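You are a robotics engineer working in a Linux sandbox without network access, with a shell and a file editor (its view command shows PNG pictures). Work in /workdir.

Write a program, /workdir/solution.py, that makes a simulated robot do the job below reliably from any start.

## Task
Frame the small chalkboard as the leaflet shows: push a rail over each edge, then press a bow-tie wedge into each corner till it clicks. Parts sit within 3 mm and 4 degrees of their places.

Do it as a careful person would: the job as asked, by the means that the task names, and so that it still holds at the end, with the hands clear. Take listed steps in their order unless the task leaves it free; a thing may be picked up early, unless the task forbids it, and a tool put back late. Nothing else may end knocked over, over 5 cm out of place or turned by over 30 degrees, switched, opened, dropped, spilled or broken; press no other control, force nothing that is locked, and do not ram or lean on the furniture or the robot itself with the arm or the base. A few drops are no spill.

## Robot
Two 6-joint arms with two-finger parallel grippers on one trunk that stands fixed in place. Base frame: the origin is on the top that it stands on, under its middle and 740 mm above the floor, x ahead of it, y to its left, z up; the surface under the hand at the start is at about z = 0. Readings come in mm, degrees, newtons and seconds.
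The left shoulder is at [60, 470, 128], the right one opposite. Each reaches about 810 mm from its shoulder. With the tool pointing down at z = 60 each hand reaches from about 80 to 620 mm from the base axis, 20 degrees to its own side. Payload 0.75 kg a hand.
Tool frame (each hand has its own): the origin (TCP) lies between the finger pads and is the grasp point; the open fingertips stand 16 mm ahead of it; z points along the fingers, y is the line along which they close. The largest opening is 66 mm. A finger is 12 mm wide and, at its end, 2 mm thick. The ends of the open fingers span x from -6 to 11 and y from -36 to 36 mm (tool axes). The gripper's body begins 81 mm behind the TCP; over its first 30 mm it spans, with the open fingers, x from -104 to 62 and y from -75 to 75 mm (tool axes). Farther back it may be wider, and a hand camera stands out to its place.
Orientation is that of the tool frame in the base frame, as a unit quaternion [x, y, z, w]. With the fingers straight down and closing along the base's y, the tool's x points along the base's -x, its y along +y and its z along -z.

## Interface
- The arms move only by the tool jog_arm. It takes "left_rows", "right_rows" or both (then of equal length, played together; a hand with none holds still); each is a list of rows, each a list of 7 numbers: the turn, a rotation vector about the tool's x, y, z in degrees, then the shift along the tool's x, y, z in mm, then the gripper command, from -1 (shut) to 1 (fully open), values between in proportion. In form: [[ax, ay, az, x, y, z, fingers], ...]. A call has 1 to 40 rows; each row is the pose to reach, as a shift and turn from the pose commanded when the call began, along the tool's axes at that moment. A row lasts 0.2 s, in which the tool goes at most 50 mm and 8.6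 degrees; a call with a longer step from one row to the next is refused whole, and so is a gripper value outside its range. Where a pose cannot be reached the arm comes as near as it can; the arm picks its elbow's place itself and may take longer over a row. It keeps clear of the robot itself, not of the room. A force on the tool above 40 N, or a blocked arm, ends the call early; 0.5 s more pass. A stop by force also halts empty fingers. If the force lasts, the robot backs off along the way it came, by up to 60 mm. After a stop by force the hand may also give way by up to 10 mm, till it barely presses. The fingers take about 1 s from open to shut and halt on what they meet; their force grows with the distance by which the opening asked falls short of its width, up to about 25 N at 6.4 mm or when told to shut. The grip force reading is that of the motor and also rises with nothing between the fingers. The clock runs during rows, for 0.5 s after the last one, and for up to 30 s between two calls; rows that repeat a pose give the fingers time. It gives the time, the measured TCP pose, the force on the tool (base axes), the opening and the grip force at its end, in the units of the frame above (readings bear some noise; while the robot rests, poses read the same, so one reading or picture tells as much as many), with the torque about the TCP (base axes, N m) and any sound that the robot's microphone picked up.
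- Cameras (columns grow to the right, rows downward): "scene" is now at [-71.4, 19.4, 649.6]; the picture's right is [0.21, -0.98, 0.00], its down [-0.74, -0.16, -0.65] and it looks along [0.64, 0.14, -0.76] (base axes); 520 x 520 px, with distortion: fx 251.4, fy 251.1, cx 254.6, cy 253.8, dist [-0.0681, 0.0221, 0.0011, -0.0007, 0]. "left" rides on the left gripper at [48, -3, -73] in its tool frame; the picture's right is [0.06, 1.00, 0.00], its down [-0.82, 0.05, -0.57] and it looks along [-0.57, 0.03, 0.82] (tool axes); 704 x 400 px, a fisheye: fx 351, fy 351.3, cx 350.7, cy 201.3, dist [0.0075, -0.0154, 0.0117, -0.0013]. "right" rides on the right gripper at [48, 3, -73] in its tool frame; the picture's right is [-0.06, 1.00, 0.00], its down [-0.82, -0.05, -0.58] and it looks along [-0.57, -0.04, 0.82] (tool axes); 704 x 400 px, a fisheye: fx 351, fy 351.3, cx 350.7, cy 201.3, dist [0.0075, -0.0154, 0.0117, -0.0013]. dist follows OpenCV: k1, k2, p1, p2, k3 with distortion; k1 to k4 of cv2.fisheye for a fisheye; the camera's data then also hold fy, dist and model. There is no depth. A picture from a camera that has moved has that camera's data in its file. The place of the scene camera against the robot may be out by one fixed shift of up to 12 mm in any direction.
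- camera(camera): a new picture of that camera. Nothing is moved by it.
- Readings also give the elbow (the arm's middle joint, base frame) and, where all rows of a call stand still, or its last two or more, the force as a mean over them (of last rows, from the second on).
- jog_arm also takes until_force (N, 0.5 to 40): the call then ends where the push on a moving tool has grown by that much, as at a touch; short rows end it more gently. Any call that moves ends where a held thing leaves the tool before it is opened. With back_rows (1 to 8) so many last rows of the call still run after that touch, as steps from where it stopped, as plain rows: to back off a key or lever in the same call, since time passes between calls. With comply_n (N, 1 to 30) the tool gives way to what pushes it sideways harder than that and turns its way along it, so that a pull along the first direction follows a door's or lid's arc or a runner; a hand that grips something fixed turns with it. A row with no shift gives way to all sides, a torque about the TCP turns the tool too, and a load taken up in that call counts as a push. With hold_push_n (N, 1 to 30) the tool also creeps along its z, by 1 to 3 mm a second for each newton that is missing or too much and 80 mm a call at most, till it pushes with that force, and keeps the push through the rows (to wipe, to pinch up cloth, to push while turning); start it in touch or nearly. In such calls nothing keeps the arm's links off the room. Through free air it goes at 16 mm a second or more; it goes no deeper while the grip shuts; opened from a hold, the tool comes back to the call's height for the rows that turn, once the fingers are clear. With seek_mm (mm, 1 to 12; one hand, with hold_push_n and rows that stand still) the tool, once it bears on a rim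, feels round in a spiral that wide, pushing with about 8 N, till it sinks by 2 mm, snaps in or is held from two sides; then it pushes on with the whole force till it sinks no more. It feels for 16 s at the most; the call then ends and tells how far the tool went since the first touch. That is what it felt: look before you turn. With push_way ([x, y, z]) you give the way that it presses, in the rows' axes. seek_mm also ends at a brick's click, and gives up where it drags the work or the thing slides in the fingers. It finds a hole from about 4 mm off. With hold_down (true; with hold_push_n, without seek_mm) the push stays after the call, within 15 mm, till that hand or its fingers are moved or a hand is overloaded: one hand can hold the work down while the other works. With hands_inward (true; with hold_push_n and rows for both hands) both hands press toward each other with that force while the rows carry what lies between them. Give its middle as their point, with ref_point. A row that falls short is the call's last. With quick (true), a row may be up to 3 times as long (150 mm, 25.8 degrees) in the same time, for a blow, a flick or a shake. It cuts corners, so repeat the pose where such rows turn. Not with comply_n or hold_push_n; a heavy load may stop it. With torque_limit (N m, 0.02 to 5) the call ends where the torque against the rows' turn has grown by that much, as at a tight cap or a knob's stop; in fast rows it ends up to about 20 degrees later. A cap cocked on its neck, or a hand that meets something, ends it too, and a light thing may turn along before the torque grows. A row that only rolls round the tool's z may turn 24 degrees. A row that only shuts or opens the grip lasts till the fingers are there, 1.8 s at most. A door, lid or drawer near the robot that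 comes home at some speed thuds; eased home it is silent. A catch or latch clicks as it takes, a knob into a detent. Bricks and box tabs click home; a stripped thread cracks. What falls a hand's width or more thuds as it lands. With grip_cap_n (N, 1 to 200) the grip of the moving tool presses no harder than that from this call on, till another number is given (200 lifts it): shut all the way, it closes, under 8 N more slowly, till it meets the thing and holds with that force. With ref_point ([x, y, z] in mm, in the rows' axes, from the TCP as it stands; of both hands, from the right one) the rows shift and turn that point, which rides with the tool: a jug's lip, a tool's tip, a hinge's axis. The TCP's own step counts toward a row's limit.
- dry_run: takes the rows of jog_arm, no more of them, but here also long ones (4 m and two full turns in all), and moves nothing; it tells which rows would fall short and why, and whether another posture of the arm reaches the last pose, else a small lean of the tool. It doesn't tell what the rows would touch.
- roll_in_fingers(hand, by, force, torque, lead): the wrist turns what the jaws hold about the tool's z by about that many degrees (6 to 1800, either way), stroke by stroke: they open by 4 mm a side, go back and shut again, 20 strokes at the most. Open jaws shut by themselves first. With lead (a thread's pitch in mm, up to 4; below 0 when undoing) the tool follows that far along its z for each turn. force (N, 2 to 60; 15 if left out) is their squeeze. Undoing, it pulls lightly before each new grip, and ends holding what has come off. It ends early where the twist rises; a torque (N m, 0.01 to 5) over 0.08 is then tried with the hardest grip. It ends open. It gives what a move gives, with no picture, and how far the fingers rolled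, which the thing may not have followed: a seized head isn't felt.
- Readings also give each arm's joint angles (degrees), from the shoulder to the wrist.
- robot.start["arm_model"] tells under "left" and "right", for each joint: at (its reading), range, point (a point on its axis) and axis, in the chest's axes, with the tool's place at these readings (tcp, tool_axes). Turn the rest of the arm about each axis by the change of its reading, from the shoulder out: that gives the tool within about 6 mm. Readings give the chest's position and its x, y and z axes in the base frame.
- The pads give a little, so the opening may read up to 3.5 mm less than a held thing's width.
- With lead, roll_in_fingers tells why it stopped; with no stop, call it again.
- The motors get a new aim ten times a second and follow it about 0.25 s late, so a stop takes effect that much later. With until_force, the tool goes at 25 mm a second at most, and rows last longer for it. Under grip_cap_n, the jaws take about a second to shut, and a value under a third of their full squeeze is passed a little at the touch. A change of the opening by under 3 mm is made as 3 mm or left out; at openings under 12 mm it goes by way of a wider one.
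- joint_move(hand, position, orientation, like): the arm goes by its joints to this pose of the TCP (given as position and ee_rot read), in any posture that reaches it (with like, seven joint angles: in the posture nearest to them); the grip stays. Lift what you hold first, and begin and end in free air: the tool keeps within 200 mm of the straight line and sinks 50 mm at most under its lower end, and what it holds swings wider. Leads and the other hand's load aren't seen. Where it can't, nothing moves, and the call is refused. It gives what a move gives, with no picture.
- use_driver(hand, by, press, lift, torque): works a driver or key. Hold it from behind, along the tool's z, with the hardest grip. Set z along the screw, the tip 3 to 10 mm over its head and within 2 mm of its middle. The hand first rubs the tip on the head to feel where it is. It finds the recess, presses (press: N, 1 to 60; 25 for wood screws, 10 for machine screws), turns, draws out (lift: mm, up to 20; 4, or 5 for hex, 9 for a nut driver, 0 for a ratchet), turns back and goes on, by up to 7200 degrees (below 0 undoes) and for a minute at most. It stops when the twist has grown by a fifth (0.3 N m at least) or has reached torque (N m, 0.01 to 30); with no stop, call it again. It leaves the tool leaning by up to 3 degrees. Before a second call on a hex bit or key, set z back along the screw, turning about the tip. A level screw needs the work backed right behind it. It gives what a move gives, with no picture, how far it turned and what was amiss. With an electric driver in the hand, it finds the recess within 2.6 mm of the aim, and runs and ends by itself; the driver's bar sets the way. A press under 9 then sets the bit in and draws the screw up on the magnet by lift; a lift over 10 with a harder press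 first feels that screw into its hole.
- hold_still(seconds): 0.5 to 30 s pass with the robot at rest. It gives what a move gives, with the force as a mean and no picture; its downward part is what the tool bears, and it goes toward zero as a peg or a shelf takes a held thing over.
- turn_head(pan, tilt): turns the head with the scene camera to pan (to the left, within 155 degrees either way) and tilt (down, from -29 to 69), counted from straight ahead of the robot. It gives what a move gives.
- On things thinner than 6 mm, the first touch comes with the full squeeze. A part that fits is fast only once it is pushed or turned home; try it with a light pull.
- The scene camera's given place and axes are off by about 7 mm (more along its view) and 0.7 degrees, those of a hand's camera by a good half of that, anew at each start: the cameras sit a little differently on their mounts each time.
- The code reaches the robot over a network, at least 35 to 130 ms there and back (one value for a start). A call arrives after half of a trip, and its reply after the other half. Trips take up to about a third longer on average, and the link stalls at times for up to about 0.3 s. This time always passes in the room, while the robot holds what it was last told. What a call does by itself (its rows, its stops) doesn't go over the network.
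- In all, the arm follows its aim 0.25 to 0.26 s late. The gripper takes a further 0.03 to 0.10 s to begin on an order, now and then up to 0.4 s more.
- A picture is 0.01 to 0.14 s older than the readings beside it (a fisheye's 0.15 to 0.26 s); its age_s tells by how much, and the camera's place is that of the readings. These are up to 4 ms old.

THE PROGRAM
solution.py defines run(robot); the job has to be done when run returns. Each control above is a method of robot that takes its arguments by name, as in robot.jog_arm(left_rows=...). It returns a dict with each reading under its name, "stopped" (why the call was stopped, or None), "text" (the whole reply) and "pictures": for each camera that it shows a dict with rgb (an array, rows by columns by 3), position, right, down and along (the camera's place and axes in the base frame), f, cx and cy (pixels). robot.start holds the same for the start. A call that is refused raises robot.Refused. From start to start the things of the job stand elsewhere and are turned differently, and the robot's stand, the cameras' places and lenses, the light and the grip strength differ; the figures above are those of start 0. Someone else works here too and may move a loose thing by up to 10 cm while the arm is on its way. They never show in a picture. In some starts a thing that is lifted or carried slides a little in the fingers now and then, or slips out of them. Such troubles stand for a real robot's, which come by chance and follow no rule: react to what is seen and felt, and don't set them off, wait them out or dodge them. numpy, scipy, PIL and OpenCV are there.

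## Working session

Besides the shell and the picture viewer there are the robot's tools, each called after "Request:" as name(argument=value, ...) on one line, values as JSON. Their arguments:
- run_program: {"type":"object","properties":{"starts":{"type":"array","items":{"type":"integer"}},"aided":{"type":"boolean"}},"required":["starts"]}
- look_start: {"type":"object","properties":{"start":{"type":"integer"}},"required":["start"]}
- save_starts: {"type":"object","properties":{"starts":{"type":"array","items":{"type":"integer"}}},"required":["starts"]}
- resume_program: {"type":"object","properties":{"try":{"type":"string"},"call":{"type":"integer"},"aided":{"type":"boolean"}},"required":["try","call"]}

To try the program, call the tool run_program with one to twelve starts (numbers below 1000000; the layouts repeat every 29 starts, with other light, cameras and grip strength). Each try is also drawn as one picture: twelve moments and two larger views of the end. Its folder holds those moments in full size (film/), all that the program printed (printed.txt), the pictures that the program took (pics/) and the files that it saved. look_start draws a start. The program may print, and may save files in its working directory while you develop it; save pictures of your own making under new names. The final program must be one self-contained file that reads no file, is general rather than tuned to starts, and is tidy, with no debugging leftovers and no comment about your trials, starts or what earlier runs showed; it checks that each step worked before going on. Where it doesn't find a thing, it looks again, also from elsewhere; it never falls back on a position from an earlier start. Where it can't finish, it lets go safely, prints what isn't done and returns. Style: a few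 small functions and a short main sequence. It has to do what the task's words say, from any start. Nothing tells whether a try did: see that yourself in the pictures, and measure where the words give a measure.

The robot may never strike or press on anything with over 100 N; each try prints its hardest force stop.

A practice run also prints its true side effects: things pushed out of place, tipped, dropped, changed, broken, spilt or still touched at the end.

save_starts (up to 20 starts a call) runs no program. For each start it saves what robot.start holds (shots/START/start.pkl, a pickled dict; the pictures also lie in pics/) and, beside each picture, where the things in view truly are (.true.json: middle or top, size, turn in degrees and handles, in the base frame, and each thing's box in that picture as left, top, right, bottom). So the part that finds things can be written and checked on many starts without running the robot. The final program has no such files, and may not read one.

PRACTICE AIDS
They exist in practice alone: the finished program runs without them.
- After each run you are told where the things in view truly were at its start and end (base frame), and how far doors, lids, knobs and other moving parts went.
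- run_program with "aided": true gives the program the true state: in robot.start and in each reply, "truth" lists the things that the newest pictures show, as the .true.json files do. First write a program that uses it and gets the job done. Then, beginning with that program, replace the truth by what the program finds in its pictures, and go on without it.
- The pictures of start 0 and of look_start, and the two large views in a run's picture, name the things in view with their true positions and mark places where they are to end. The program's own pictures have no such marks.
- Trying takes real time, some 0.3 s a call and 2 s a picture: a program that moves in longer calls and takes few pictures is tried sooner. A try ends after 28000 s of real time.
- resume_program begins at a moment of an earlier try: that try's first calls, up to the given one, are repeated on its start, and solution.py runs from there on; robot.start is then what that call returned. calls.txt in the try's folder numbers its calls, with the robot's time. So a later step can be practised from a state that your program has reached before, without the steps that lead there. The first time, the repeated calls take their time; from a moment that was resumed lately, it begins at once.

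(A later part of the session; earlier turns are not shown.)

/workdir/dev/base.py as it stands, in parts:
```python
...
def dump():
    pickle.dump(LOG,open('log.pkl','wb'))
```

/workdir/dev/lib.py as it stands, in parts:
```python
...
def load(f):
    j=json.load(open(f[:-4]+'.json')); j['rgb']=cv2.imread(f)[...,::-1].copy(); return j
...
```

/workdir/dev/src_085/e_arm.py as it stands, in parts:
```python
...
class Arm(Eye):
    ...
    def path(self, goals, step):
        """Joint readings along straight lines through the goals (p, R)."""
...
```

```bash
cd /workdir && cat src/e_arm.py src/f_finding.py
```

```text
# ---------------------------------------------------------------- arms

def short_steps(poses):
    """The poses after the first, with more put in where a step is too long for one row."""
    for (p0, R0), (p1, R1) in zip(poses, poses[1:]):
        spin = rotvec(R1 @ R0.T)
        n = int(max(norm(p1 - p0) / 48, norm(spin) / 8.3)) + 1
        yield from ((p0 + (p1 - p0) * k, turn(spin * k) @ R0) for k in np.arange(1, n + 1) / n)


class Arm(Eye):
    """An arm with its camera. Poses are true ones: the readings plus the calibrated errors."""

    def __init__(self, world, name):
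        self.world, self.robot, self.name = world, world.robot, name
        self.side = 1 if name == 'left' else -1
        self.base = on_mat(SHOULDER * [1, self.side, 1])
        # Errors of the six joints, of the shoulder's place, and of the camera's place and axes.
        self.slot = world.add([2.5] * 6 + [3.0] * 2 + [3.0, 3.0, 7.0] + [0.5] * 3)
        self.grip, self.holding, self.calibrated = 1.0, False, False
        self.read(self.robot.start)
        self.command = self.reading
        picture = Picture(self.robot.start['pictures'][name])
        p, R = self.reading
        self.mount = np.array([47.6, -2.9 * self.side, -73.1]), R.T @ picture.R

    def read(self, reply):
        self.reply = reply
        self.reading = (np.array(reply[self.name + '_position'], float),
                        Rotation.from_quat(reply[self.name + '_ee_rot']).as_matrix())
        self.q = inverse(self.side, *self.reading)
        self.width = reply[self.name + '_gripper_width']
        self.force = np.array(reply[self.name + '_ft_force'], float)
        self.world.clicks += 'snap' in reply.get('text', '')

    def pose_at(self, q, x=None):
        errors = (self.world.x if x is None else x)[self.slot]
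        p, R = forward(self.side, q + errors[:6])
        return p + on_mat(errors[6:]), R

    def pose(self, x=None):
        return self.pose_at(self.q, x)

    def joints(self, p, R):
        """The joint readings at which the tool is truly at this pose."""
        errors = self.world.x[self.slot]
        return inverse(self.side, p - on_mat(errors[6:]), R) - errors[:6]

    def camera_in_hand(self, x=None):
        errors = (self.world.x if x is None else x)[self.slot]
        t, M = self.mount
        return t + M @ errors[8:11], M @ turn(errors[11:])

    def camera(self, x=None):
        (p, R), (t, M) = self.pose(x), self.camera_in_hand(x)
        return p + R @ t, R @ M

    def picture(self, data=None):
        """A picture from the hand with the fingers masked."""
        picture = Picture(data or self.robot.camera(camera=self.name)['pictures'][self.name])
        picture.p, picture.R = self.camera()
        t, M = self.camera_in_hand()
        for sign in (-1, 1):
            h = self.width / 2
            root = [(x, sign * (h + y), z) for x, y, z in
                    [(18, 27, -30), (22, 60, -42), (10, 150, -50), (-40, 150, -50), (-30, 7, -50), (-20, 9, -70)]]
            picture.hide((np.array(finger_tip(sign, self.width) + root) - t) @ M, 4)
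        return picture

    def find_fingers(self, pictures):
        """Calibrates the camera's place on the hand by the open fingertips."""
        world = self.world
        picture = Picture({**pictures[0], 'rgb': np.max([data['rgb'] for data in pictures], 0)})

        def placed(x):
            t, M = self.camera_in_hand(x)
            return [(FINGERS, M.T, M.T @ (x[-3:] - t))]

        x, cov, share, _ = fit(picture, placed, np.append(world.x, np.zeros(3)),
                               block_diag(world.cov, 0.1 * np.eye(3)), 36)
        if share > 0.4:
            world.x, world.cov = x[:-3], cov[:-3, :-3]
        return share > 0.4

    @staticmethod
    def friction(q):
        """How far each joint rests from its command after rising and after falling angles."""
        lever = (ry(q[1]) @ UPPER_ARM)[0] / FOREARM
        return np.array([[-0.1, -0.7 + 0.7 * lever, -0.48, -0.15, -0.22, -0.18],
                         [0.1, 0.9 + 1.3 * lever, 0.44, 0.15, 0.3, 0.22]])

    def rows(self, poses):
        """Rows for a series of poses. Past half a turn, the rotation vector keeps its direction."""
        (p0, R0), spin, rows = self.command, np.zeros(3), []
        for p, R in poses:
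            short = rotvec(R0.T @ R)
            spin = min(short, short * (1 - 360 / (norm(short) + 1e-9)), key=lambda vector: norm(vector - spin))
            rows.append([*spin.tolist(), *(R0.T @ (p - p0)).tolist(), self.grip])
        return rows

    @property
    def aim(self):
        return inverse(self.side, *self.command)

    def send(self, aims, **options):
        """Commands joint angles as they are; tells whether the arm went through all of them."""
        poses = list(short_steps([self.command] + [forward(self.side, aim) for aim in aims]))
        for k in range(0, len(poses), 40):
            self.read(self.robot.jog_arm(**{self.name + '_rows': self.rows(poses[k:k + 40])}, **options))
            if self.reply['stopped'] or 'out of reach' in self.reply['text']:
                self.command = self.reading
                if 'left the tool' in self.reply['text']:
                    self.holding = False
                    raise Trouble('a part slipped out of the fingers')
                return False
            self.command = poses[k:k + 40][-1]
        return True

    def path(self, goals, step):
        """Joint readings along straight lines through the goals (p, R)."""
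        p0, q0, path = self.pose()[0], self.q, []
        for p, R in goals:
            q1 = self.joints(p, R)
            n = int(max(norm(p - p0) / step, abs(q1 - q0).max() * 5 / step)) + 1
            path += [self.joints(p0 + (p - p0) * k, self.pose_at(q0 + (q1 - q0) * k)[1])
                     for k in np.arange(1, n + 1) / n]
            p0, q0 = p, q1
        return path

    def at_ease(self, q):
        """The command under which the joints stay at q with nothing pulling on them."""
        return q - self.friction(q).mean(0)

    def move(self, *goals, step=25.0, until_force=None):
        """Goes through the goals with each joint's friction allowed for.

        A move in free air ends at ease, and its miss corrects what is taken to be the robot's command."""
        start = last = self.q
        lag, aims = self.q - self.aim, []
        for q in self.path(goals, step):
            needed = np.where(q > last, *self.friction(q))
            moves = abs(q - last) > 0.05 + 0.1 * abs(needed - lag)
            lag, last = np.where(moves, needed, lag), np.where(moves, q, last)
            aims.append(last - lag)
        if until_force:
            self.send(aims + aims[-1:], until_force=until_force)
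        elif self.send(aims + 3 * aims[-1:] + [self.at_ease(last)]):
            self.command = forward(self.side, self.aim + 0.4 * np.clip(self.q - last, -1, 1) * (last != start))

    def reach(self, p, R, within):
        """Goes to a pose in free air, and corrects what it misses by unless it has come down on something."""
        for _ in range(4):
            self.move((p, R), step=10)
            miss = self.pose()[0] - p
            if norm(miss * [1, 1, 0.4]) < within:
                return
            if self.reply['stopped'] or miss[2] > 5 and self.force[2] > 12:
                break
        raise Trouble(f'the {self.name} hand does not get where it is to go')

    def place(self, point, turns=0):
        """Where a point of the hand is, or would be after some turns of the joints."""
        p, R = self.pose_at(self.q + turns)
        return p + R @ point

    def line_up(self, point, target, within):
        """Turns the wrist till bowing the shoulder would take a point of the hand through a target.

        The joints stick in short moves, so each correction takes a run-up and ends at ease."""
        joints = np.eye(6)[[1, 3, 4]]
        for _ in range(10):
            rates = np.array([self.place(point, 0.1 * joint) - self.place(point) for joint in joints]) / 0.1
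            turns = np.linalg.solve(rates.T, target - self.place(point))
            off = (abs(turns) * norm(rates) > within) * [0, 1, 1]
            if not off.any():
                return
            aim = self.aim + 0.7 * (turns * off) @ joints
            self.send([aim + k * off @ joints for k in (-1.3, -1.3, -1.3, -0.5, 0.25, 0.25, 0.25, 0.25, 0, 0)])

    def nudge(self, point, shift):
        """Moves a point of the hand by (x, y, yaw) with the wrist alone, which is finer than the whole arm."""
        def pose(turns=0):
            return np.append(self.place(point, turns)[:2], bearing(self.pose_at(self.q + turns)[1][:, 1]))

        wrist, goal = np.eye(6)[3:], pose() + shift
        rates = np.array([wrap(pose(0.1 * joint) - pose()) for joint in wrist]) / 0.1
        for _ in range(3):
            lead = (self.aim - self.q)[3:]
            turns = np.clip(lead + 0.7 * np.linalg.solve(rates.T, wrap(goal - pose())), -1.5, 1.5) - lead
            self.send(3 * [self.aim + turns @ wrist])

    def poise(self):
        """Sets the shoulder's command so that the hand is just about to sink."""
        self.send([self.aim + np.eye(6)[1] * (self.q - self.aim - self.friction(self.q)[0])])

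    def bow(self, step, count):
        """Lowers the hand by the shoulder alone, on a line that friction cannot bend. Yields after each step."""
        self.poise()
        for _ in range(count):
            yield
            if not self.send(3 * [self.aim + step * np.eye(6)[1]]):
                break
        yield

    def stir(self):
        """Circles the wrist a little, so that what bears on a slope slides down it."""
        self.send([self.aim + min(k, 2, 16 - k) / 4 * np.array([0, 0, 0, 0.9 * np.cos(a), np.sin(a), 0])
                   for k, a in enumerate(np.arange(17) * np.pi / 4)])

    def ease(self):
        self.send(2 * [self.at_ease(self.q)])

    def open_to(self, width):
        self.grip = float(width / 33 - 1)
        self.send(4 * [self.aim])
        self.holding = self.width > width + 5

    def effort(self, p, R):
        """How awkward a pose is: inf out of reach, high near obstacles and near the arm's limits."""
        q = self.joints(p, R)
        if not (q[1] < 67 and 35 < q[2] < 173 and 12 < q[4] < 122 and abs(q[3]) < 85 and abs(q[5]) < 170):
            return np.inf
        points = np.vstack([HAND_POINTS, self.load.points()]) if self.load else HAND_POINTS
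        points = p + points @ R.T
        beside_base = norm((points - self.base)[:, :2]) - 80
        crowding = np.maximum(0, 18 - np.minimum(self.world.room.clearance(points), beside_base))
        too_low = np.maximum(0, 38 - np.delete(points[:, 2], np.flatnonzero(HAND_POINTS[:, 2] > -50)))
        return (crowding**2).sum() / 18 + too_low.sum() + 0.3 * max(0, 55 - q[2])

    def can_reach(self, p, R):
        """Asks the robot whether the arm would stay clear of itself at a pose, with a little to spare."""
        spare = 8 * rz(bearing(self.base - p))[:, 0]
        rows = self.rows([forward(self.side, q) for q in self.path([(p + spare, R)], 400)])
        return f'row {len(rows)}' not in self.robot.dry_run(**{self.name + '_rows': rows})['text']

    def route(self, p, R):
        """Goals that lead to a pose, by way of open space where the hand or its load needs room to turn."""
        p0, R0 = self.pose()
        unavoidable = min(max(self.effort(p0, R0), self.effort(p, R)), 20)

        def goals(stops):
            return list(zip([*stops, p], (R0, R0, R, R)))

        def rated(stops):
            efforts = np.minimum([self.effort(*self.pose_at(q)) for q in self.path(goals(stops), 45)], 999)
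            return efforts.sum() + 0.3 * len(efforts), efforts.max() < unavoidable + 3, stops

        open_space, rng = np.array([230.0, 200.0 * self.side, max(p0[2], p[2])]), np.random.default_rng(0)
        best = min((rated(np.array([p0, p0 + k * (open_space - p0), p + j * (open_space - p)]))
                    for k in (0, 0.3, 0.7) for j in (0, 0.3, 0.7)), key=lambda option: option[0])
        for _ in range(300):
            if best[1]:
                break
            stops = best[2] + rng.normal(size=3) * [45, 45, 25] * (rng.random((3, 1)) < 0.6)
            stops[:, 2] = stops[:, 2].clip(min(p0[2], p[2]))
            best = min(best, rated(stops), key=lambda option: option[0])
        return goals(best[2])

    def travel(self, p, R):
        self.move(*self.route(p, R))
        if norm(self.pose()[0] - p) > 20:
            raise Trouble(f'the {self.name} arm did not get where it was to go')

    def park(self):
        p, R = self.pose()
        goal = np.array([250.0, 480.0, 290.0] if self.side > 0 else [240.0, -380.0, 260.0])
        if self.q[2] < 30:
            # On a straight path, an elbow that is nearly stretched may bend the wrong way.
            posture = np.insert(inverse(self.side, goal, DOWN), 2, 0).tolist()
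            self.read(self.robot.joint_move(hand=self.name, position=goal.tolist(), orientation=[0, 1, 0, 0],
                                            like=posture))
            self.command = self.reading if self.reply['stopped'] else (goal, DOWN)
        elif norm(p - goal) > 30:
            drawn_back = p - 0.1 * on_mat(p - self.base)
            self.move((on_mat(p, max(p[2], 55)), R), (on_mat(drawn_back, max(p[2], 170)), R), (goal, DOWN))


# ---------------------------------------------------------------- finding the parts

def tool_axes(yaw, lean):
    """Fingers down and leaning away from the camera's side, which faces the direction yaw."""
    return rz(yaw) @ ry(-lean) @ DOWN


def view(arm, target, yaw, lean, distance):
    """A picture of a point from some distance, or None if the arm cannot get there."""
    R = tool_axes(yaw, lean)
    p = target - R @ (distance * ry(-22) @ UP + arm.mount[0])
    if arm.effort(p, R) < 10 and arm.can_reach(p, R):
        arm.travel(p, R)
        return arm.picture()


def facing(arm, point):
    return bearing(point - arm.base)


def calibrate(arm):
    """Finds the arm's errors from its fingertips and from several views of the board."""
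    world, good = arm.world, 0
    arm.open_to(66)
    if not arm.find_fingers([world.robot.start['pictures'][arm.name], arm.picture().data]):
        raise Trouble(f'the {arm.name} camera does not show the fingers')
    if arm is world.left:
        views = [(0, 0, 270), (-50, 0, 230), (-110, 0, 230), (-160, 0, 240), (-60, 15, 230), (50, -10, 230)]
    else:
        ahead = facing(arm, world.board.pose)
        views = [(ahead + side, lean, distance) for side, lean, distance in [
            (0, 30, 380), (-28, 35, 430), (-28, 25, 330), (0, 10, 300), (28, 25, 330), (28, 35, 430)]]
    for yaw, lean, distance in views:
        picture = view(arm, on_mat(world.board.pose, 10), yaw, lean, distance)
        if picture:
            _, pose = next(search(picture, BOARD, world.board.pose, 80, cell=3))
            good += arm.measure(picture, 24, offset=(pose - world.board.pose)[:2])
    if good < 2:
        raise Trouble(f'the {arm.name} camera does not find the board')
    arm.calibrated = True


def use(arm):
    """Gets an arm ready for work, with the other one out of its way."""
    (arm.world.right if arm is arm.world.left else arm.world.left).park()
    if not arm.calibrated:
        calibrate(arm)
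    return arm


def find_board(world):
    world.right.park()
    world.left.park()
    for pan, tilt in HEAD_VIEWS:
        picture = world.head.picture(pan, tilt)
        score, pose = next(search(picture, BOARD, np.array([330, 150]), 400, cell=3))
        if score > 0.6:
            world.board = Part(world, BOARD, [*pose[:2], wrap(pose[2], 90)])
            world.head.measure(picture, 4)
            world.room = Room(picture, [world.board])
            use(world.left)
            return
    raise Trouble('the board was not found')


def pictures_of_mat(world):
    """Pictures from the head and then, for as long as more are asked for, from the hands."""
    for pan, tilt in HEAD_VIEWS:
        yield world.head.picture(pan, tilt)
    for arm, x, y in [(world.left, 350, 100), (world.left, 450, 400), (world.left, 250, 350), (world.left, 320, 600),
                      (world.left, 170, 100), (world.right, 250, -180), (world.right, 470, -170)]:
        target = np.array([x, y, 0.0])
        yield view(use(arm), target, facing(arm, target), 0, 300)


def follow_board(world, picture):
    """Notices if the board has been moved; its rails then count as loose."""
    before = world.board.pose
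    score, pose = next(search(picture, BOARD, before, 130, cell=3))
    pose[2] = before[2] + wrap(pose[2] - before[2], 90)
    # A rail hides an edge, which makes the board seem to lie farther from it.
    railed = any(part.shape is RAIL and norm((part.pose - before)[:2]) < 115 for part in world.parts)
    if score > 0.55 and misfit(world.board, pose) > (20 if railed else 11):
        for part in [*world.wedges.values(), world.board]:
            part.put(shifted(pose, *relative(part.pose, before)), 6)
        world.rails = {}
        world.head.measure(picture, 4)
        raise Trouble('the board has been moved')


def survey(world):
    """Finds all the loose parts anew. A rail that lies at an edge of the board counts as that edge's."""
    world.right.park()
    world.left.park()
    pictures = filter(None, pictures_of_mat(world))
    overview = next(pictures)
    follow_board(world, overview)
    earlier = world.loose()
    world.parts = [part for part in world.parts if part not in earlier]
    for picture in itertools.chain([overview], pictures):
        for shape, least in (RAIL, 0.5), (WEDGE, 0.35):
            missing = 4 - sum(part.shape is shape for part in world.parts)
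            matches = search(picture, shape, np.array([330, 170]), 520, world.parts + world.phantoms, cell=3)
            for _, pose in itertools.islice(itertools.takewhile(lambda m: m[0] > least, matches), missing):
                same = [part for part in earlier if part.shape is shape and norm((part.pose - pose)[:2]) < 8]
                if same:
                    world.parts.append(same[0])
                else:
                    Part(world, shape, pose)
        if picture is overview:
            world.room = Room(picture, world.parts)
        if len(world.parts) == 9:
            break
    else:
        # What is not to be seen on the mat may lie on another part, or right beside it.
        shape = WEDGE if sum(part.shape is RAIL for part in world.parts) == 4 else RAIL
        world.phantoms, world.stray = [], Part(world, shape, random.choice(world.parts + earlier).pose)
        world.stray.missed = True
        raise Trouble('not all parts were found')
    for edge, rail in itertools.product(EDGES, world.loose(RAIL)):
        if norm(relative(rail.pose, world.home(edge, STANDOFF / 2)) * [0.35, 1, 1.6]) < STANDOFF:
            world.rails.setdefault(edge, rail)


def stud_seen(picture, R, t):
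    """Whether the top of a wedge with these axes and this middle bears the brass stud."""
    spot = t + 7 * R[:, 2] + grid_around((0, 0), 4.5, 0.5) @ picture.R.T[:2]
    return (sample(picture.maps['brass'], picture.pixels((spot - picture.p) @ picture.R)) > 0.5).any()


def look(arm, part):
    """Measures a part from close by; tells whether it lies as it was thought to."""
    def upright():
        return arm.measure(picture, 10, part) and (
            part.shape is RAIL or stud_seen(picture, np.eye(3), on_mat(part.pose, part.z) + WEDGE.middle))

    world, picture, before = arm.world, arm.picture(), part.pose
    if not upright():
        spin = 12 if part.shape is RAIL else 90
        score, pose = next(search(picture, part.shape, before, 24, world.others(part),
                                  (before[2] - spin, before[2] + spin + 1), 1.5))
        for along in relative(before, pose)[0], 0, -10, 10:
            part.put(shifted(pose, along, 0), 3)
            if score > 0 and upright():
                break
        else:
            part.put(before, 3)
            world.rails = {edge: rail for edge, rail in world.rails.items() if rail is not part}
            if part.missed:
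                world.stray = part
            part.missed = True
            raise Trouble('a part is not where it was')
    part.missed = False
    if part is world.stray:
        world.stray = None
    return norm((part.pose - before)[:2]) < 8 and abs(wrap(part.pose[2] - before[2])) < 12
```

```bash
cd /workdir && cat src/g_handling.py src/h_fallen.py
```

```text
# ---------------------------------------------------------------- handling a part

def hold_at(yaw, lean, height):
    """The tool's pose in a part's frame with the fingertips at a height."""
    M = tool_axes(yaw, lean)
    pad = UP * (height - 3 * M[2, 2] + 5 * abs(M[2, 0]))
    return pad - M @ (TIP - 3 * UP), M


def holds(yaws, height, dislike=0, leans=(0, 10, -10, 20, -20, 30, -30)):
    """Holds at several leans, and how little each is liked."""
    return [(hold_at(yaw, lean, height), dislike + 0.2 * abs(lean)) for yaw in yaws for lean in leans]


HOLDS = {RAIL: holds((0, 180), 5), WEDGE: holds((90, 270), 4.5)}
PINCHES = holds((0, 180), 4, 3) + holds((45, 135, 225, 315), 4, 6) + holds(range(0, 360, 45), 4, 6, [-40])
WIDTH = {RAIL: 36, WEDGE: 28}
OPENING = {RAIL: 43, WEDGE: 38}
TOO_AWKWARD = 300


def tool_pose(pose, hold, z):
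    """Where the tool is when it holds a part whose underside is at height z."""
    return on_mat(pose, z) + rz(pose[2]) @ hold[0], rz(pose[2]) @ hold[1]


def hover(p, R):
    return p + 15 * UP - 35 * R[:, 2], R


class Load:
    """A part between the fingers."""

    def __init__(self, arm, part, axes, origin):
        self.arm, self.part, self.taken_at, self.origin = arm, part, arm.pose(), origin
        self.play, self.rocking = 0.8, 1.0
        p, R = arm.pose()
        self.R, self.t = R.T @ axes, R.T @ (origin - p)

    def hold(self):
        return -self.R.T @ self.t, self.R.T

    def pose(self):
        p, R = self.arm.pose()
        return np.append((p + R @ self.t)[:2], bearing((R @ self.R)[:, 0]))

    def points(self):
        return self.part.shape.points[::12] @ self.R.T + self.t

    def overhang(self):
        """How far the part's underside lies below the fingertips."""
        up = self.arm.pose()[1][2]
        return up @ (TIP - self.t) - 5 * abs(up[0])

    def slid(self, x):
        return turn(x[3:]) @ self.R, TIP + turn(x[3:]) @ (self.t - TIP) + x[:3]

    def seen(self, x=np.zeros(6)):
        (R, t), (eye, M) = self.slid(x), self.arm.camera_in_hand()
        return self.part.shape, M.T @ R, M.T @ (t - eye)

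    def measure(self, picture):
        """Finds how the part sits now: square between the fingers, where it can slide downward and rock."""
        middle, gripped = self.part.shape.middle, self.R[:, abs(self.R[1]).argmax()]
        centre = (self.t + self.R @ middle) * [1, 0, 1]
        self.R = turn(np.degrees(np.cross(gripped, [0, np.sign(gripped[1]), 0]))) @ self.R
        self.t = centre - self.R @ middle
        down = -self.arm.pose()[1][2]
        leeway = block_diag(np.diag([self.play, 0.25, self.play])**2 + np.outer(down, down) / self.play,
                            np.diag([0.3, self.rocking, 0.3])**2)
        stayed, sank = (fit(picture, lambda x: [self.seen(x)], np.append(slide * down, np.zeros(3)), leeway, 16)
                        for slide in (0, 4))
        x, _, share, _ = sank if sank[2] > stayed[2] + 0.12 else stayed
        if share < 0.4:
            raise Trouble('a part slipped in the fingers')
        self.play, self.rocking = 0.2 if share > 0.7 else 0.8, 1.0
        self.R, self.t = self.slid(x)
        if (self.points() - TIP)[:, 2].min() > -3.5:
            raise Trouble('a part has slid to the fingertips')


def strain(arm, p, R, opening, near):
    """How awkward it is to bring the opened fingers down to a pose between the parts near it."""
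    cost = arm.effort(p, R)
    if cost == np.inf:
        return cost
    fingers = p + np.array([(x, sign * (opening / 2 + y), z) for x in (-4, 12) for sign in (-1, 1)
                            for y, z in ((2, 17), (5, 10), (10, 0))]) @ R.T
    return max(cost, arm.effort(*hover(p, R))) + sum(4 * max(0, 3 - other.distance(fingers).min()) for other in near)


def strain_at(arm, part, pose, hold, z):
    near = [other for other in arm.world.loose() if other is not part and other.distance(on_mat(pose)) < 50]
    return strain(arm, *tool_pose(pose, hold, z), OPENING[part.shape], near)


def picks(arms, part, choice):
    """(cost, arm, hold) of each way to pick a part up, best first. Holds like one that has failed cost more."""
    options = [(dislike + strain_at(arm, part, part.pose, hold, 0)
                + 15 * sum(norm(rotvec(hold[1] @ axes.T)) < 25 for axes in part.tried), arm, hold)
               for arm in arms for hold, dislike in choice]
    return sorted((option for option in options if option[0] < TOO_AWKWARD), key=lambda option: option[0])


def ways(starts, part, goals, z):
    """(cost, arm, hold, goal) of each way to take a part from one of those picks to a goal at height z."""
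    return [(cost + strain_at(arm, part, goal, hold, z), arm, hold, goal)
            for cost, arm, hold in starts for goal in goals]


def free_spots(world, part):
    """Poses on the mat, clear of the frame and of all else: first those before the left arm, or between the two."""
    places = grid_around((230, 20), 480, 32).reshape(-1, 2)
    wanted = (280, 380) if part.pose[1] > 330 else (210, 0)
    for place in sorted(places[places[:, 0] > 100], key=lambda place: norm(place - wanted)):
        for yaw in range(0, 360, 45 if part.shape is RAIL else 30):
            pose = np.append(place, yaw)
            points = part.points(pose)[::6] * [1, 1, 0] + 8 * UP
            if (not covered(points, BOARD, world.board.pose, 72).any() and world.room.clearance(points).min() > 30
                    and all(other.distance(points).min() > 25 for other in world.others(part))):
                yield pose


def detours(world, part, goals, z):
    """Ways to a free spot from which the left hand can take a part on to the goals. A long search settles for less."""
    left, choice, found = world.left, HOLDS[part.shape], []
    starts = picks([left, world.right], part, choice + PINCHES * (part.shape is WEDGE))[:24]
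    later = [dislike + min([strain_at(left, part, goal, hold, z) for goal in goals] or [0]) for hold, dislike in choice]
    for spot in free_spots(world, part) if starts else []:
        onward = min(cost + strain_at(left, part, spot, hold, 0) for cost, (hold, _) in zip(later, choice))
        if onward < min(later) + 15:
            found += [(cost + onward + 12, *way) for cost, *way in ways(starts, part, [spot], 0)]
        if found and min(way[0] for way in found) < starts[0][0] + min(later) + max(14, len(found) / 200):
            break
    return found


def easiest(options, part, z, limit):
    """The arm, hold and goal of the cheapest way that keeps the robot clear of itself, or None."""
    refused = []
    for cost, arm, hold, goal in sorted(options, key=lambda way: way[0]):
        if cost < limit and (arm, id(hold)) not in refused:
            if not use(arm).can_reach(*tool_pose(part.pose, hold, 0)):
                refused.append((arm, id(hold)))
            elif arm.can_reach(*tool_pose(goal, hold, z)):
                return arm, hold, goal


def best_hold(arm, shape, pose, offset):
    """The least awkward hold, moved by an offset, on a part that stays where it is."""
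    options = [((t + offset, M), dislike) for (t, M), dislike in HOLDS[shape]]
    for hold, _ in sorted(options, key=lambda o: strain(arm, *tool_pose(pose, o[0], 0), 0, []) + o[1]):
        if arm.effort(*tool_pose(pose, hold, 0)) < TOO_AWKWARD and arm.can_reach(*tool_pose(pose, hold, 0)):
            return hold
    raise Trouble('the frame is out of reach')


def go_over(arm, part, hold, wider=0):
    """Brings the open hand over a part; tells whether that lies as it was thought to."""
    use(arm).travel(*hover(*tool_pose(part.pose, hold, 0)))
    arm.open_to(OPENING[part.shape] + wider)
    return look(arm, part)


def clasp(arm, width, slack=3):
    arm.open_to(0)
    if abs(arm.width - width + 1) > slack:
        raise Trouble('the fingers missed a part')


def grasp(arm, p, R, width, slack=3):
    arm.reach(p + 20 * UP, R, within=1.8)
    for _ in range(3):
        arm.move((p, R), step=5, until_force=18)
        if arm.reply['stopped'] or arm.pose()[0][2] < p[2] + 1.5:
            break
    if norm(arm.pose()[0] - p) > 4:
        raise Trouble('the fingers met something beside a part')
    arm.ease()
    clasp(arm, width, slack)


def take(arm, part, axes, origin):
    """Lifts the part that the fingers have closed on. It counts as astray till it is seen to lie well again."""
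    arm.load, arm.world.stray = Load(arm, part, axes, origin), part
    arm.world.parts = arm.world.others(part)
    lift(arm)


def lift(arm):
    p, R = arm.pose()
    arm.move((p + 15 * UP, R), hover(p, R), step=10)


def carry(arm, goal, z):
    """Brings what the hand holds over a goal and sees how it sits in the fingers."""
    arm.travel(*hover(*tool_pose(goal, arm.load.hold(), z)))
    picture = arm.picture()
    arm.load.measure(picture)
    return picture


def release(arm, z=0.0):
    """Opens the fingers and takes the hand up."""
    part = arm.load.part
    part.put(arm.load.pose(), 1.5)
    arm.open_to(arm.width + 6)
    part.z, arm.load = z, None
    arm.world.allow_shift(0.7)
    lift(arm)


def set_down(arm, p, R):
    arm.reach(p + 27 * UP, R, within=2)
    arm.move((p - UP, R), step=5, until_force=18)
    if arm.pose()[0][2] > p[2] + 8:
        raise Trouble('something is in the way of a part')
    release(arm)


def fetch(world, part, goals, z, arms):
    """Picks a part up for one of the goals, first moving it to a free spot if need be.

    Gives the arm and the goal. Without goals the part is only moved out of the way."""
    higher = 0
    for _ in range(8):
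        direct = ways(picks(arms, part, HOLDS[part.shape]), part, goals, z)
        way = easiest(direct, part, z, 14) or easiest(direct + detours(world, part, goals, z), part, z, TOO_AWKWARD)
        if not way:
            raise Trouble('a part is out of reach')
        arm, hold, goal = way
        # A wedge may turn between fingers that do not take it by its ends.
        pinched = any(hold is pinch for pinch, _ in PINCHES)
        if not go_over(arm, part, hold, 6 * pinched):
            continue
        part.tried.append(hold[1])
        grasp(arm, *tool_pose(part.pose, hold, higher), *((23, 13) if pinched else (WIDTH[part.shape], 3)))
        part.tried = []
        take(arm, part, rz(part.pose[2]), on_mat(part.pose))
        if not pinched:
            arm.load.measure(arm.picture())
        if any(goal is final for final in goals):
            if part.shape is RAIL or higher or arm.load.overhang() > 3:
                return arm, goal
            # Held so low, a wedge could not enter its socket before the fingertips meet the rails.
            higher, goal = 4.5 - arm.load.overhang(), part.pose
        if pinched:
            arm.travel(*hover(*tool_pose(goal, hold, 0)))
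        else:
            carry(arm, goal, 0)
        set_down(arm, *tool_pose(goal, arm.load.hold(), 0))
        look(arm, part)
        if not goals:
            return None
    raise Trouble('a part could not be picked up')


# ---------------------------------------------------------------- parts that have fallen

def cover(shape, R, t, grid, views):
    """How much of its own colour, less all else, a shape with its middle at t covers in some views of the mat."""
    corners, cell, total = (shape.pieces - shape.middle) @ R.T + t, grid[0, 1, 0] - grid[0, 0, 0], 0
    for eye, colour in views:
        shadows = (eye + (corners - eye) * eye[2] / (eye[2] - corners[..., 2:]))[..., :2]
        mask = np.zeros(colour.shape, np.uint8)
        for shadow in np.int32((shadows - grid[0, 0]) * 16 / cell):
            cv2.fillConvexPoly(mask, cv2.convexHull(shadow), 1, shift=4)
        total += cv2.mean(colour, mask)[0] * cv2.countNonZero(mask) * cell**2
    return total / len(views)


def first_guesses(shape, pictures, centre):
    """Axes and middles of a shape lying on each of its faces where its colour shows near centre."""
    if shape is RAIL:
        _, pose = max((next(search(picture, RAIL, centre, 140)) for picture in pictures), key=lambda match: match[0])
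        return [(rz(pose[2] + yaw) @ rx(roll), on_mat(pose, 14)) for yaw in (0, 180) for roll in (0, 90, -90)]
    grid, blobs = grid_around(centre, 110, 2), {}
    for z in 8, 16, 24, 32:
        colour = np.mean([np.nan_to_num(picture.from_above(shape.material, grid, z)) for picture in pictures], 0)
        # A wedge is a small spot, unlike the dark edge of a table.
        blobs[z] = cv2.blur(colour, (7, 7)) - 2 * cv2.blur(colour, (35, 35)) - norm(grid - centre[:2]) / 1000
    z = max(blobs, key=lambda z: blobs[z].max())
    t = on_mat(grid.reshape(-1, 2)[blobs[z].argmax()], z)
    return [(rz(yaw) @ rest, t) for rest in (np.eye(3), rx(90), ry(90)) for yaw in range(0, 180, 30)]


def match_freely(shape, pictures, centre):
    """The axes and middle of a shape that may lie any way up near centre, or None."""
    size, rng = norm(shape.pieces).max(), np.random.default_rng(0)
    guesses = [(0, R, t) for R, t in first_guesses(shape, pictures, centre)]
    grid = grid_around(guesses[0][2], size + 45, 0.4 + size / 200)
    views = [(picture.p, np.nan_to_num(picture.from_above(shape.material, grid, 0) - 0.5)) for picture in pictures]
    for keep, steps, spread in (6, 120, 1), (3, 300, 0.5), (1, 600, 0.2):
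        for k, (best, R, t) in enumerate(guesses):
            for _ in range(steps):
                step = spread * rng.standard_cauchy(6).clip(-6, 6) * (rng.random(6) < 0.4)
                guess = R @ turn(step[:3] * [6, 100 / size, 100 / size]), t + R @ (1.5 * step[3:])
                score = cover(shape, *guess, grid, views)
                if score > best and guess[1][2] < 45:
                    best, (R, t) = score, guess
            guesses[k] = best, R, t
        guesses = sorted(guesses, key=lambda guess: -guess[0])[:keep]
    score, R, t = guesses[0]
    return (R, t) if score > 0.2 * cv2.contourArea(np.float32(shape.footprint)) else None


def pockets_seen(picture, R, t):
    """Whether the top of a rail with these axes and this middle has the pockets."""
    def placed(x):
        M = R @ turn(x[3:])
        return [(RAIL, picture.R.T @ M, picture.R.T @ (t + x[:3] - M @ RAIL.middle - picture.p))]

    return min(fit(picture, placed, np.zeros(6), np.diag([4, 4, 4, 15, 2, 2])**2, 16)[3]) > 0.38


def right_way_up(shape, pictures, R, t):
    """A part has the same outline when it is turned over; the marks on its top tell which way it lies."""
    def votes(M):
        marked = pockets_seen if shape is RAIL else stud_seen
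        return sum(2 * marked(picture, M, t) - 1 for picture in pictures
                   if M[:, 2] @ (picture.p - t) > 0.3 * norm(picture.p - t))

    return max(R, R @ ry(180), key=lambda M: (votes(M), M[2, 2]))


def locate(arm, part, place):
    """Looks from three sides for a part that has fallen near a place; gives its axes and origin, or None."""
    world, target, pictures = arm.world, on_mat(place, 15), []
    arm.open_to(66)
    for lean, side in itertools.product((8, 28), (0, 100, -100, 50, -50, 150, -150)):
        picture = view(arm, target, facing(arm, target) + side, lean, 210 if part.shape is WEDGE else 280)
        if picture:
            arm.measure(picture, 16)
            for other in world.parts:
                if other.shape is part.shape:
                    picture.hide((other.points() - picture.p) @ picture.R, 2)
            pictures.append(picture)
        if len(pictures) == 3:
            break
    found = len(pictures) > 1 and match_freely(part.shape, pictures, target)
    if found:
        R = right_way_up(part.shape, pictures, *found)
        return R, found[1] - R @ part.shape.middle


def grips(shape, R, origin):
    """Tool poses and widths for taking a part by its middle, however it lies."""
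    widths = {1: 36, 2: 22} if shape is RAIL else {0: 28, 1: 13}
    for (axis, width), sign, lean in itertools.product(widths.items(), (1, -1), (0, 16, -16, 32, -32)):
        across = sign * R[:, axis]
        if abs(across[2]) < 0.65:
            M = rz(bearing(across) - 90) @ rx(np.degrees(np.arcsin(across[2]))) @ tool_axes(0, lean)
            yield origin + R @ shape.middle - M @ (TIP - 2.5 * UP), M, width


def puts(arm, part, t, M, spots):
    """The best few (cost, tool pose) for laying a part down that is held at (t, M) in its own frame."""
    tilts = [about(angle) for about in (rx, ry) for angle in range(-180, 180, 5)]
    tilt = max(tilts, key=lambda tilt: ((tilt @ M)[2, 2] < -0.82, tilt[2, 2]))
    hold = tilt @ t - (part.shape.points @ tilt.T)[:, 2].min() * UP, tilt @ M
    left_over, options = np.degrees(np.arccos(tilt[2, 2])), []
    for spot in spots:
        put = tool_pose(spot, hold, 0)
        radial = abs(np.sin(np.radians(bearing(put[1][:, 1]) - facing(arm, spot))))
        options.append((arm.effort(*put) + 0.5 * left_over + 5 * radial * (left_over > 45), put))
    return sorted(options, key=lambda option: option[0])[:3]


def lay_flat(arm, part, axes, origin):
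    """Takes a part that lies askew to a free spot, and rights it as far as the wrist can."""
    spots = list(itertools.islice((spot for spot in free_spots(arm.world, part)
                                   if arm.effort(on_mat(spot, 20), tool_axes(facing(arm, spot), 10)) < 20), 48))
    options = [(cost + strain(arm, p, R, width + 9, arm.world.parts) + 3 * (width < 20), p, R, width, put)
               for p, R, width in grips(part.shape, axes, origin)
               for cost, put in puts(arm, part, axes.T @ (p - origin), axes.T @ R, spots)]
    for cost, p, R, width, put in sorted(options, key=lambda option: option[0]):
        if cost < TOO_AWKWARD and arm.can_reach(p, R) and arm.can_reach(*put):
            arm.travel(*hover(p, R))
            arm.open_to(width + 11)
            grasp(arm, p, R, width)
            take(arm, part, axes, origin)
            arm.travel(*hover(*put))
            return set_down(arm, *put)
    raise Trouble('a fallen part is out of reach')


def recover(world):
    """Finds the part that is astray and lays it flat on the mat, unless it sits in a socket."""
    part = world.stray
    world.wedges = {corner: wedge for corner, wedge in world.wedges.items() if wedge is not part}
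    for _ in range(6):
        world.parts, part.z = world.others(part), 0.0
        world.allow_shift(2)
        arms = [world.left, world.right][::1 if part.pose[1] > -30 else -1]
        for arm, place in itertools.product(arms, (part.pose, world.board.pose)):
            found = locate(use(arm), part, place)
            if found:
                break
        else:
            world.stray = None
            world.phantoms.append(part)
            return
        axes, origin = found
        pose = np.append((origin + axes @ part.shape.middle)[:2], bearing(axes[:, 0]))
        sockets = [c for c in world.rails if len(world.rails) == 4 and norm((pose - world.socket(c))[:2]) < 3.5]
        # A part with nothing to lean on cannot lie at a slant.
        alone = all(other.distance(part.points(pose)).min() > 5 for other in world.parts)
        flat = axes[2, 2] > 0.8 if alone else axes[2, 2] > 0.975 and origin[2] < (RAIL_TOP - 2 if sockets else 3.5)
        if flat and (sockets or not part.missed):
            part.put(pose, 3)
            part.z, world.stray = SOCKET_FLOOR * bool(sockets), None
            world.wedges.update({corner: part for corner in sockets})
            return
        lay_flat(arm, part, axes, origin)
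        part.missed = False
    raise Trouble('a fallen part could not be laid flat')
```

```bash
cd /workdir && cat src/i_job.py src/j_main.py
```

```text
# ---------------------------------------------------------------- the job

EDGES = (270, 0, 90, 180)
HEAD_VIEWS = [(0, 55), (25, 55), (-25, 55), (0, 42)]
STANDOFF = 14
OVER_BOARD = 7.5
RAIL_TOP, SOCKET_FLOOR, WEDGE_TOP, CHAMFER = 22, 13, 27, 1.4
ASIDES = (0, 0, 0.8, -0.8, 1.6, -1.6)


def steer(world, rail, along, goal):
    """Grips a rail above the board's level, that far from its middle, and slides it to the pose goal()."""
    arm = use(world.left)
    hold = best_hold(arm, RAIL, rail.pose, [along, 0, OVER_BOARD])
    rail.put(rail.pose, 1.5)
    go_over(arm, rail, hold)
    grasp(arm, *tool_pose(rail.pose, hold, 0), WIDTH[RAIL])
    load, beyond = Load(arm, rail, rz(rail.pose[2]), on_mat(rail.pose)), [-2, 1, 4]
    for _ in range(6):
        world.allow_shift(0.4)
        rail.put(load.pose(), 0.7)
        seen = arm.measure(arm.picture(), 6, rail)
        load = Load(arm, rail, rz(rail.pose[2]), on_mat(rail.pose))
        if not seen or misfit(rail, goal()) < 0.7:
            break
        if misfit(rail, goal()) < 4.5:
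            arm.nudge(load.t, wrap(goal() - rail.pose))
        elif beyond:
            arm.move(tool_pose(shifted(goal(), 0, beyond.pop(0)), load.hold(), -0.5), step=2, until_force=20)
            # Gripping anew takes the arm's weight off the rail.
            arm.ease()
            arm.open_to(OPENING[RAIL])
            clasp(arm, WIDTH[RAIL])
    rail.put(load.pose(), 0.7)
    world.allow_shift(0.5)
    arm.ease()
    arm.open_to(OPENING[RAIL])
    lift(arm)
    look(arm, rail)


def lay_rail(world, edge):
    """Lays a rail before an edge of the board, unless one is there already."""
    survey(world)
    if edge in world.rails:
        return world.rails[edge]
    place = world.home(edge, STANDOFF)
    in_the_way = [part for part in world.loose() if covered(part.points(), RAIL, place, 18).any()]
    rail = min(world.loose(RAIL), key=lambda part: (part not in in_the_way, part.pose[1]))
    for part in in_the_way:
        if part is not rail:
            fetch(world, part, [], 0, [])
    arm, _ = fetch(world, rail, [place], 0, [world.left, world.right])
    world.allow_shift(1)
    arm.measure(carry(arm, place, 0), 10)
    set_down(arm, *tool_pose(world.home(edge, STANDOFF), arm.load.hold(), 0))
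    look(arm, rail)
    return rail


def fit_rail(world, edge):
    if edge not in world.rails:
        world.rails[edge] = lay_rail(world, edge)
    steer(world, world.rails[edge], 0, lambda: world.home(edge))
    if misfit(world.rails[edge], world.home(edge)) > 3:
        raise Trouble('a rail did not go over its edge')


def trued(world, corner):
    """The poses in which the two rails of a corner would meet. A rail that has a wedge can only pivot."""
    nominal = shifted(world.home(corner), 90, 2)
    offs = np.array([relative(pocket, nominal)[:2] for pocket in world.pockets(corner)])
    wedged = [(corner + side) % 360 in world.wedges for side in (-90, 90)]
    target = [offs[k, k] if wedged[k] else min(offs[:, k], key=abs) for k in (0, 1)]
    (_, y), (x, _) = target - offs
    one, other = world.meeting(corner)
    moved = rz(nominal[2]) @ [*target, 0]
    return (shifted(one.pose, 0, y / 2, np.degrees(y / 180)) if wedged[0] else world.home(corner) + moved,
            shifted(other.pose, 0, -x / 2, np.degrees(x / 180)) if wedged[1] else world.home(corner + 90) + moved)


def mismatch(world, corner):
    """How badly the two halves of a socket fit each other; a wedge goes in easily up to 1."""
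    gap, step, _ = relative(*world.pockets(corner))
    return max(abs(gap) / 1.8, abs(step) / 0.95)


def close_corner(world, corner):
    """Looks at a socket from close by, and moves its rails till the halves meet."""
    arm, rails = use(world.left), world.meeting(corner)
    for _ in range(4):
        socket = world.socket(corner)
        arm.travel(*hover(*tool_pose(socket, best_hold(arm, WEDGE, socket, RAIL_TOP * UP), 0)))
        arm.open_to(OPENING[WEDGE])
        seen = arm.measure_socket(arm.picture(), corner)
        world.centre_board()
        if seen and mismatch(world, corner) < 1:
            return
        if seen:
            k = np.argmax([misfit(rail, goal) for rail, goal in zip(rails, trued(world, corner))])
            steer(world, rails[k], -58 if k else 58, lambda: trued(world, corner)[k])
        else:
            for rail in rails:
                go_over(arm, rail, best_hold(arm, RAIL, rail.pose, OVER_BOARD * UP))


def sink(arm, point, target, stirs):
    """Lowers a point of the hand gently through a target till it bears; tells how far below that it got."""
    def below():
        return target[2] - arm.place(point)[2]

    arm.line_up(point, target, 0.35 if stirs else 1.5)
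    for _ in arm.bow(0.2, 34):
        if stirs and below() < -6.5:
            arm.line_up(point, target, 0.45)
        if stirs and arm.force[2] > 5 and -2.5 < below() < 2:
            arm.stir()
            stirs -= 1
        if below() > 4 or arm.force[2] > (10 if stirs and below() < 2 else 6):
            break
    arm.poise()
    return below()


def sight_socket(arm, corner, goal):
    """Looks at a socket past the wedge in the hand; gives the wedge's pose in it."""
    if not arm.measure_socket(carry(arm, goal, RAIL_TOP), corner) or mismatch(arm.world, corner) > 2:
        raise Trouble('the rails do not meet in a corner')
    socket = arm.world.socket(corner)
    return shifted(socket, 0, 0, 180 * (abs(wrap(goal[2] - socket[2])) > 90))


def lower(arm, pose, rim, stirs):
    """Lowers the wedge in the hand at a pose; gives the height at which its underside comes to rest."""
    arm.reach(*tool_pose(pose, arm.load.hold(), rim + 10), within=3)
    return rim - CHAMFER - sink(arm, arm.load.t, on_mat(pose, rim - CHAMFER), stirs)


def insert(arm, corner, goal):
    """Sets the wedge in the hand into a socket. Each time it sits anew in the fingers, it first feels for the rim."""
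    load, aims, seat = arm.load, arm.world.aims, np.inf
    for _ in range(8):
        goal = sight_socket(arm, corner, goal)
        if norm(load.t - seat) > 1.3:
            seat, rim = load.t, lower(arm, shifted(goal, 5, 0), RAIL_TOP, 0)
        else:
            aim = shifted(goal, 0, ASIDES[aims[corner] % len(ASIDES)])
            aims[corner] += 1
            # The camera looks at a slant, so a socket that lies lower than it seems is also farther off.
            sight = arm.place(load.t) - arm.camera()[0]
            aim[:2] += (RAIL_TOP - rim) * sight[:2] / norm(sight)
            if lower(arm, aim, rim, 4) < rim - CHAMFER - 0.9:
                return release(arm, SOCKET_FLOOR)
        load.rocking = 4
        lift(arm)
    raise Trouble('a wedge does not go into its socket')


def press(world, corner):
    """Presses a wedge down with a fingertip on each half, harder and harder; tells whether it has clicked."""
    arm, wedge = use(world.left), world.wedges[corner]
    hold = best_hold(arm, WEDGE, wedge.pose, wedge.z * UP)
    go_over(arm, wedge, hold)
    socket, R = world.socket(corner), tool_pose(wedge.pose, hold, 0)[1]
    # Under load the fingertips creep away from the shoulder.
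    top = on_mat(socket, WEDGE_TOP) - 0.7 * rz(facing(arm, socket))[:, 0]
    lowest = TIP - [np.clip(30 * R[2, 0], -5, 5), 0, 0]
    arm.open_to(13)
    arm.reach(top + 9 * UP - R @ lowest, R, within=3)
    arm.line_up(lowest, top, 0.8)
    for _ in arm.bow(0.3, 40):
        proud = arm.place(lowest)[2] - WEDGE_TOP
        if 8 < arm.force[2] < 20 and proud > 0.7:
            arm.stir()
        jammed, slid_off = arm.force[2] > 20 and proud > 3, proud < -5
        if world.clicks >= len(world.wedges) or jammed or slid_off:
            break
    arm.ease()
    lift(arm)
    world.allow_shift(1)
    wedge.put(wedge.pose, 1)
    return world.clicks >= len(world.wedges)


def fit_wedge(world, corner):
    for edge in EDGES:
        wedged = edge in world.wedges or (edge - 90) % 360 in world.wedges
        if edge not in world.rails or not wedged and misfit(world.rails[edge], world.home(edge)) > 7:
            fit_rail(world, edge)
    if corner not in world.wedges:
        close_corner(world, corner)
        survey(world)
        socket = world.socket(corner)
        wedge = min(world.loose(WEDGE), key=lambda part: norm(part.pose[:2] - [330, 330]))
        arm, goal = fetch(world, wedge, [socket, socket + [0, 0, 180]], RAIL_TOP - 6, [world.left])
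        insert(arm, corner, goal)
        world.wedges[corner] = wedge
    if not (press(world, corner) or press(world, corner)):
        world.stray = world.wedges[corner]
        raise Trouble('a wedge did not click')


def let_go(arm):
    """Puts back what the hand still holds and takes the hand away."""
    if arm.load:
        with contextlib.suppress(Trouble):
            if arm.holding:
                lift(arm)
                p, R = arm.load.taken_at
                p = p + (arm.load.origin - R @ arm.load.t - p) * UP
                arm.travel(*hover(p, R))
                set_down(arm, p, R)
    if arm.load:
        arm.load.part.put(arm.load.pose(), 5)
        arm.load = None
    if arm.width < 40:
        arm.open_to(arm.width + 5)
    arm.park()


def attempt(world, step, *arguments):
    """Does a step; after trouble it lets go, finds what went astray and begins the step again."""
    for tries_left in range(11, -1, -1):
        try:
            if world.stray:
                recover(world)
            return step(world, *arguments)
        except (Trouble, world.robot.Refused):
            let_go(world.right)
            let_go(world.left)
            if not tries_left:
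                raise


def run(robot):
    world = World(robot)
    steps = [('find the board', find_board)]
    steps += [(f'push on rail {k + 1}', fit_rail, edge) for k, edge in enumerate(EDGES)]
    steps += [(f'press in wedge {k + 1}', fit_wedge, corner) for k, corner in enumerate(EDGES)]
    try:
        while steps:
            attempt(world, *steps[0][1:])
            steps.pop(0)
        world.left.park()
        print('The chalkboard is framed.')
    except (Trouble, robot.Refused) as trouble:
        print(f'Gave up: {trouble}. Not done: ' + ', '.join(step[0] for step in steps))
```

```bash
cd /workdir/dev && cat > t122.py <<'E'
from lib import *
from multiprocessing import Pool
def ref(rgb):
    r,g,b=np.log(cv2.GaussianBlur(rgb.astype(np.float32),(0,0),.7)[::2,::2]+4).transpose(2,0,1)
    res=[]
    lit=(b<g)&(g>3.8)
    lim=max(-.08,np.percentile((r-g)[lit],1)+.06) if lit.any() else 9
    for m in (lit&(r-g<-.08), lit&(r-g<lim), (r+b-2*g<-.17)&(r<g)&(g>3.8),(r+b-2*g<-.17)&(r<g)&(b<g+.06)&(g>3.8),(r+b-2*g<-.14)&(r<g)&(b<g+.06)&(g>3.8),(r+b-2*g<-.2)&(r<g+.02)&(b<g+.06)&(g>3.8)):
        n=4*m.sum()
        if n<500: m=m|True
        res.append([n,*[np.median(v[m]) for v in(r-g,b-g,g)]])
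    return res
def one(d):
    out=[]
    for l in pickle.load(open(d+'/log.pkl','rb'))[::3]:
        out.append((d[14:17]+'/'+d[23:],l['arm'],l['call'],ref(cv2.imdecode(l['data']['png'],1)[...,::-1])))
    for f in sorted(glob.glob(d+'/pics/*scene.png'))[:4]: out.append((d[14:17]+'/'+d[23:],'scene',0,ref(cv2.imread(f)[...,::-1])))
    return out
ds=[d for d in sorted(glob.glob('/workdir/runs/0[678]*_start*')) if os.path.exists(d+'/log.pkl') and d[14:17]>='064']
cv2.setNumThreads(1)
with Pool(os.cpu_count()) as p: out=sum(p.map(one,ds),[])
pickle.dump(out,open('white2.pkl','wb'))
E
cat > t123.py <<'E'
from lib import *
import collections
D=pickle.load(open('white2.pkl','rb')); G=collections.defaultdict(list)
for run,cam,call,r in D: G[run,cam].append(r)
G={k:np.array(v) for k,v in G.items()}
A=np.array([d[3] for d in D]); sc=np.array([d[1]=='scene' for d in D]); print(A.shape)
M=np.array([np.median(v[:,1,1:3],0) for v in G.values()]); print('sum',np.percentile(M.sum(1),[0,1,5,50,95,100]))
for j in range(A.shape[1]):
    dev=np.concatenate([abs(v[:,j,1:3]-np.median(v[:,1,1:3],0)).max(1) for v in G.values() if len(v)>3])
    d=abs(A[:,j,1:]-A[:,0,1:])
    print(j,'few',(A[:,j,0]<500).sum(),'off>.04,.06,.1',(dev>.04).sum(),(dev>.06).sum(),(dev>.1).sum(),'chg col>.01,.02',(d[:,:2].max(1)>.01).sum(),(d[:,:2].max(1)>.02).sum(),'light>.03,.1',(d[:,2]>.03).sum(),(d[:,2]>.1).sum(),'scene',(d[sc,:2].max(1)>.02).sum(),(d[sc,2]>.05).sum())
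E
nproc; time python t122.py && python t123.py
```

```text
2
(5847, 6, 4)
sum [-0.37 -0.37 -0.35 -0.3  -0.26 -0.22]
0 few 9 off>.04,.06,.1 169 34 9 chg col>.01,.02 0 0 light>.03,.1 0 0 scene 0 0
1 few 1 off>.04,.06,.1 160 23 1 chg col>.01,.02 79 50 light>.03,.1 53 22 scene 0 0
2 few 0 off>.04,.06,.1 166 21 0 chg col>.01,.02 232 111 light>.03,.1 276 81 scene 0 0
3 few 0 off>.04,.06,.1 164 21 0 chg col>.01,.02 232 111 light>.03,.1 276 79 scene 0 0
4 few 0 off>.04,.06,.1 178 21 0 chg col>.01,.02 212 103 light>.03,.1 249 75 scene 0 0
5 few 0 off>.04,.06,.1 154 20 0 chg col>.01,.02 314 136 light>.03,.1 370 117 scene 0 0
real	0m47.236s
user	1m5.183s
sys	0m10.201s
```

```bash
cd /workdir/dev && cat > t124.py <<'E'
from lib import *
import collections
D=pickle.load(open('white2.pkl','rb')); G=collections.defaultdict(list)
for run,cam,call,r in D: G[run,cam].append(r)
G={k:np.array(v) for k,v in G.items()}
rows=[]
for k,v in G.items():
    d=abs(v[:,2,1:]-v[:,0,1:]); big=(d[:,2]>.1)|(d[:,:2].max(1)>.02)
    if big.sum()>=3:
        m=np.median(v[:,2,1:],0); i=np.argmax(d[:,2])
        print(k,len(v),big.sum(),'med',m,'| worst old',v[i,0],'new',v[i,2])
E
python t124.py
```

```text
('067/79', 'left') 24 3 med [-0.12 -0.21  4.83] | worst old [10968.      -0.1     -0.22     4.85] new [30964.      -0.06    -0.24     4.36]
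('068/80', 'left') 38 7 med [-0.09 -0.23  4.67] | worst old [9476.     -0.13   -0.17    4.54] new [51112.      -0.06    -0.21     4.77]
('071/80', 'left') 30 10 med [-0.09 -0.21  4.51] | worst old [6416.     -0.12   -0.19    4.54] new [56420.      -0.06    -0.22     4.81]
('071/96', 'left') 33 3 med [-0.15 -0.1   4.54] | worst old [55644.      -0.12    -0.07     4.53] new [42040.      -0.13    -0.09     4.45]
('075/114', 'left') 27 25 med [-0.32  0.02  4.46] | worst old [1988.     -0.29   -0.01    3.96] new [33332.      -0.29     0.04     4.64]
('075/117', 'left') 27 10 med [-0.09 -0.16  4.66] | worst old [9916.     -0.1    -0.16    4.79] new [27132.      -0.06    -0.16     4.12]
('075/124', 'left') 42 3 med [-0.17 -0.15  4.86] | worst old [22852.      -0.12    -0.12     4.92] new [18772.      -0.12    -0.15     4.78]
('076/124', 'left') 43 3 med [-0.18 -0.15  4.86] | worst old [28428.      -0.12    -0.15     4.76] new [24300.      -0.13    -0.15     4.09]
('082/124', 'left') 39 3 med [-0.18 -0.15  4.82] | worst old [25672.      -0.12    -0.15     4.8 ] new [21736.      -0.13    -0.16     4.08]
('083/151', 'left') 36 15 med [-0.07 -0.2   4.47] | worst old [572.    -0.08  -0.2    4.46] new [7400.     -0.05   -0.21    4.16]
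('087/186', 'left') 20 20 med [-0.05 -0.2   4.72] | worst old [ 0.    0.17 -0.17  3.93] new [15660.      -0.03    -0.18     4.82]
```

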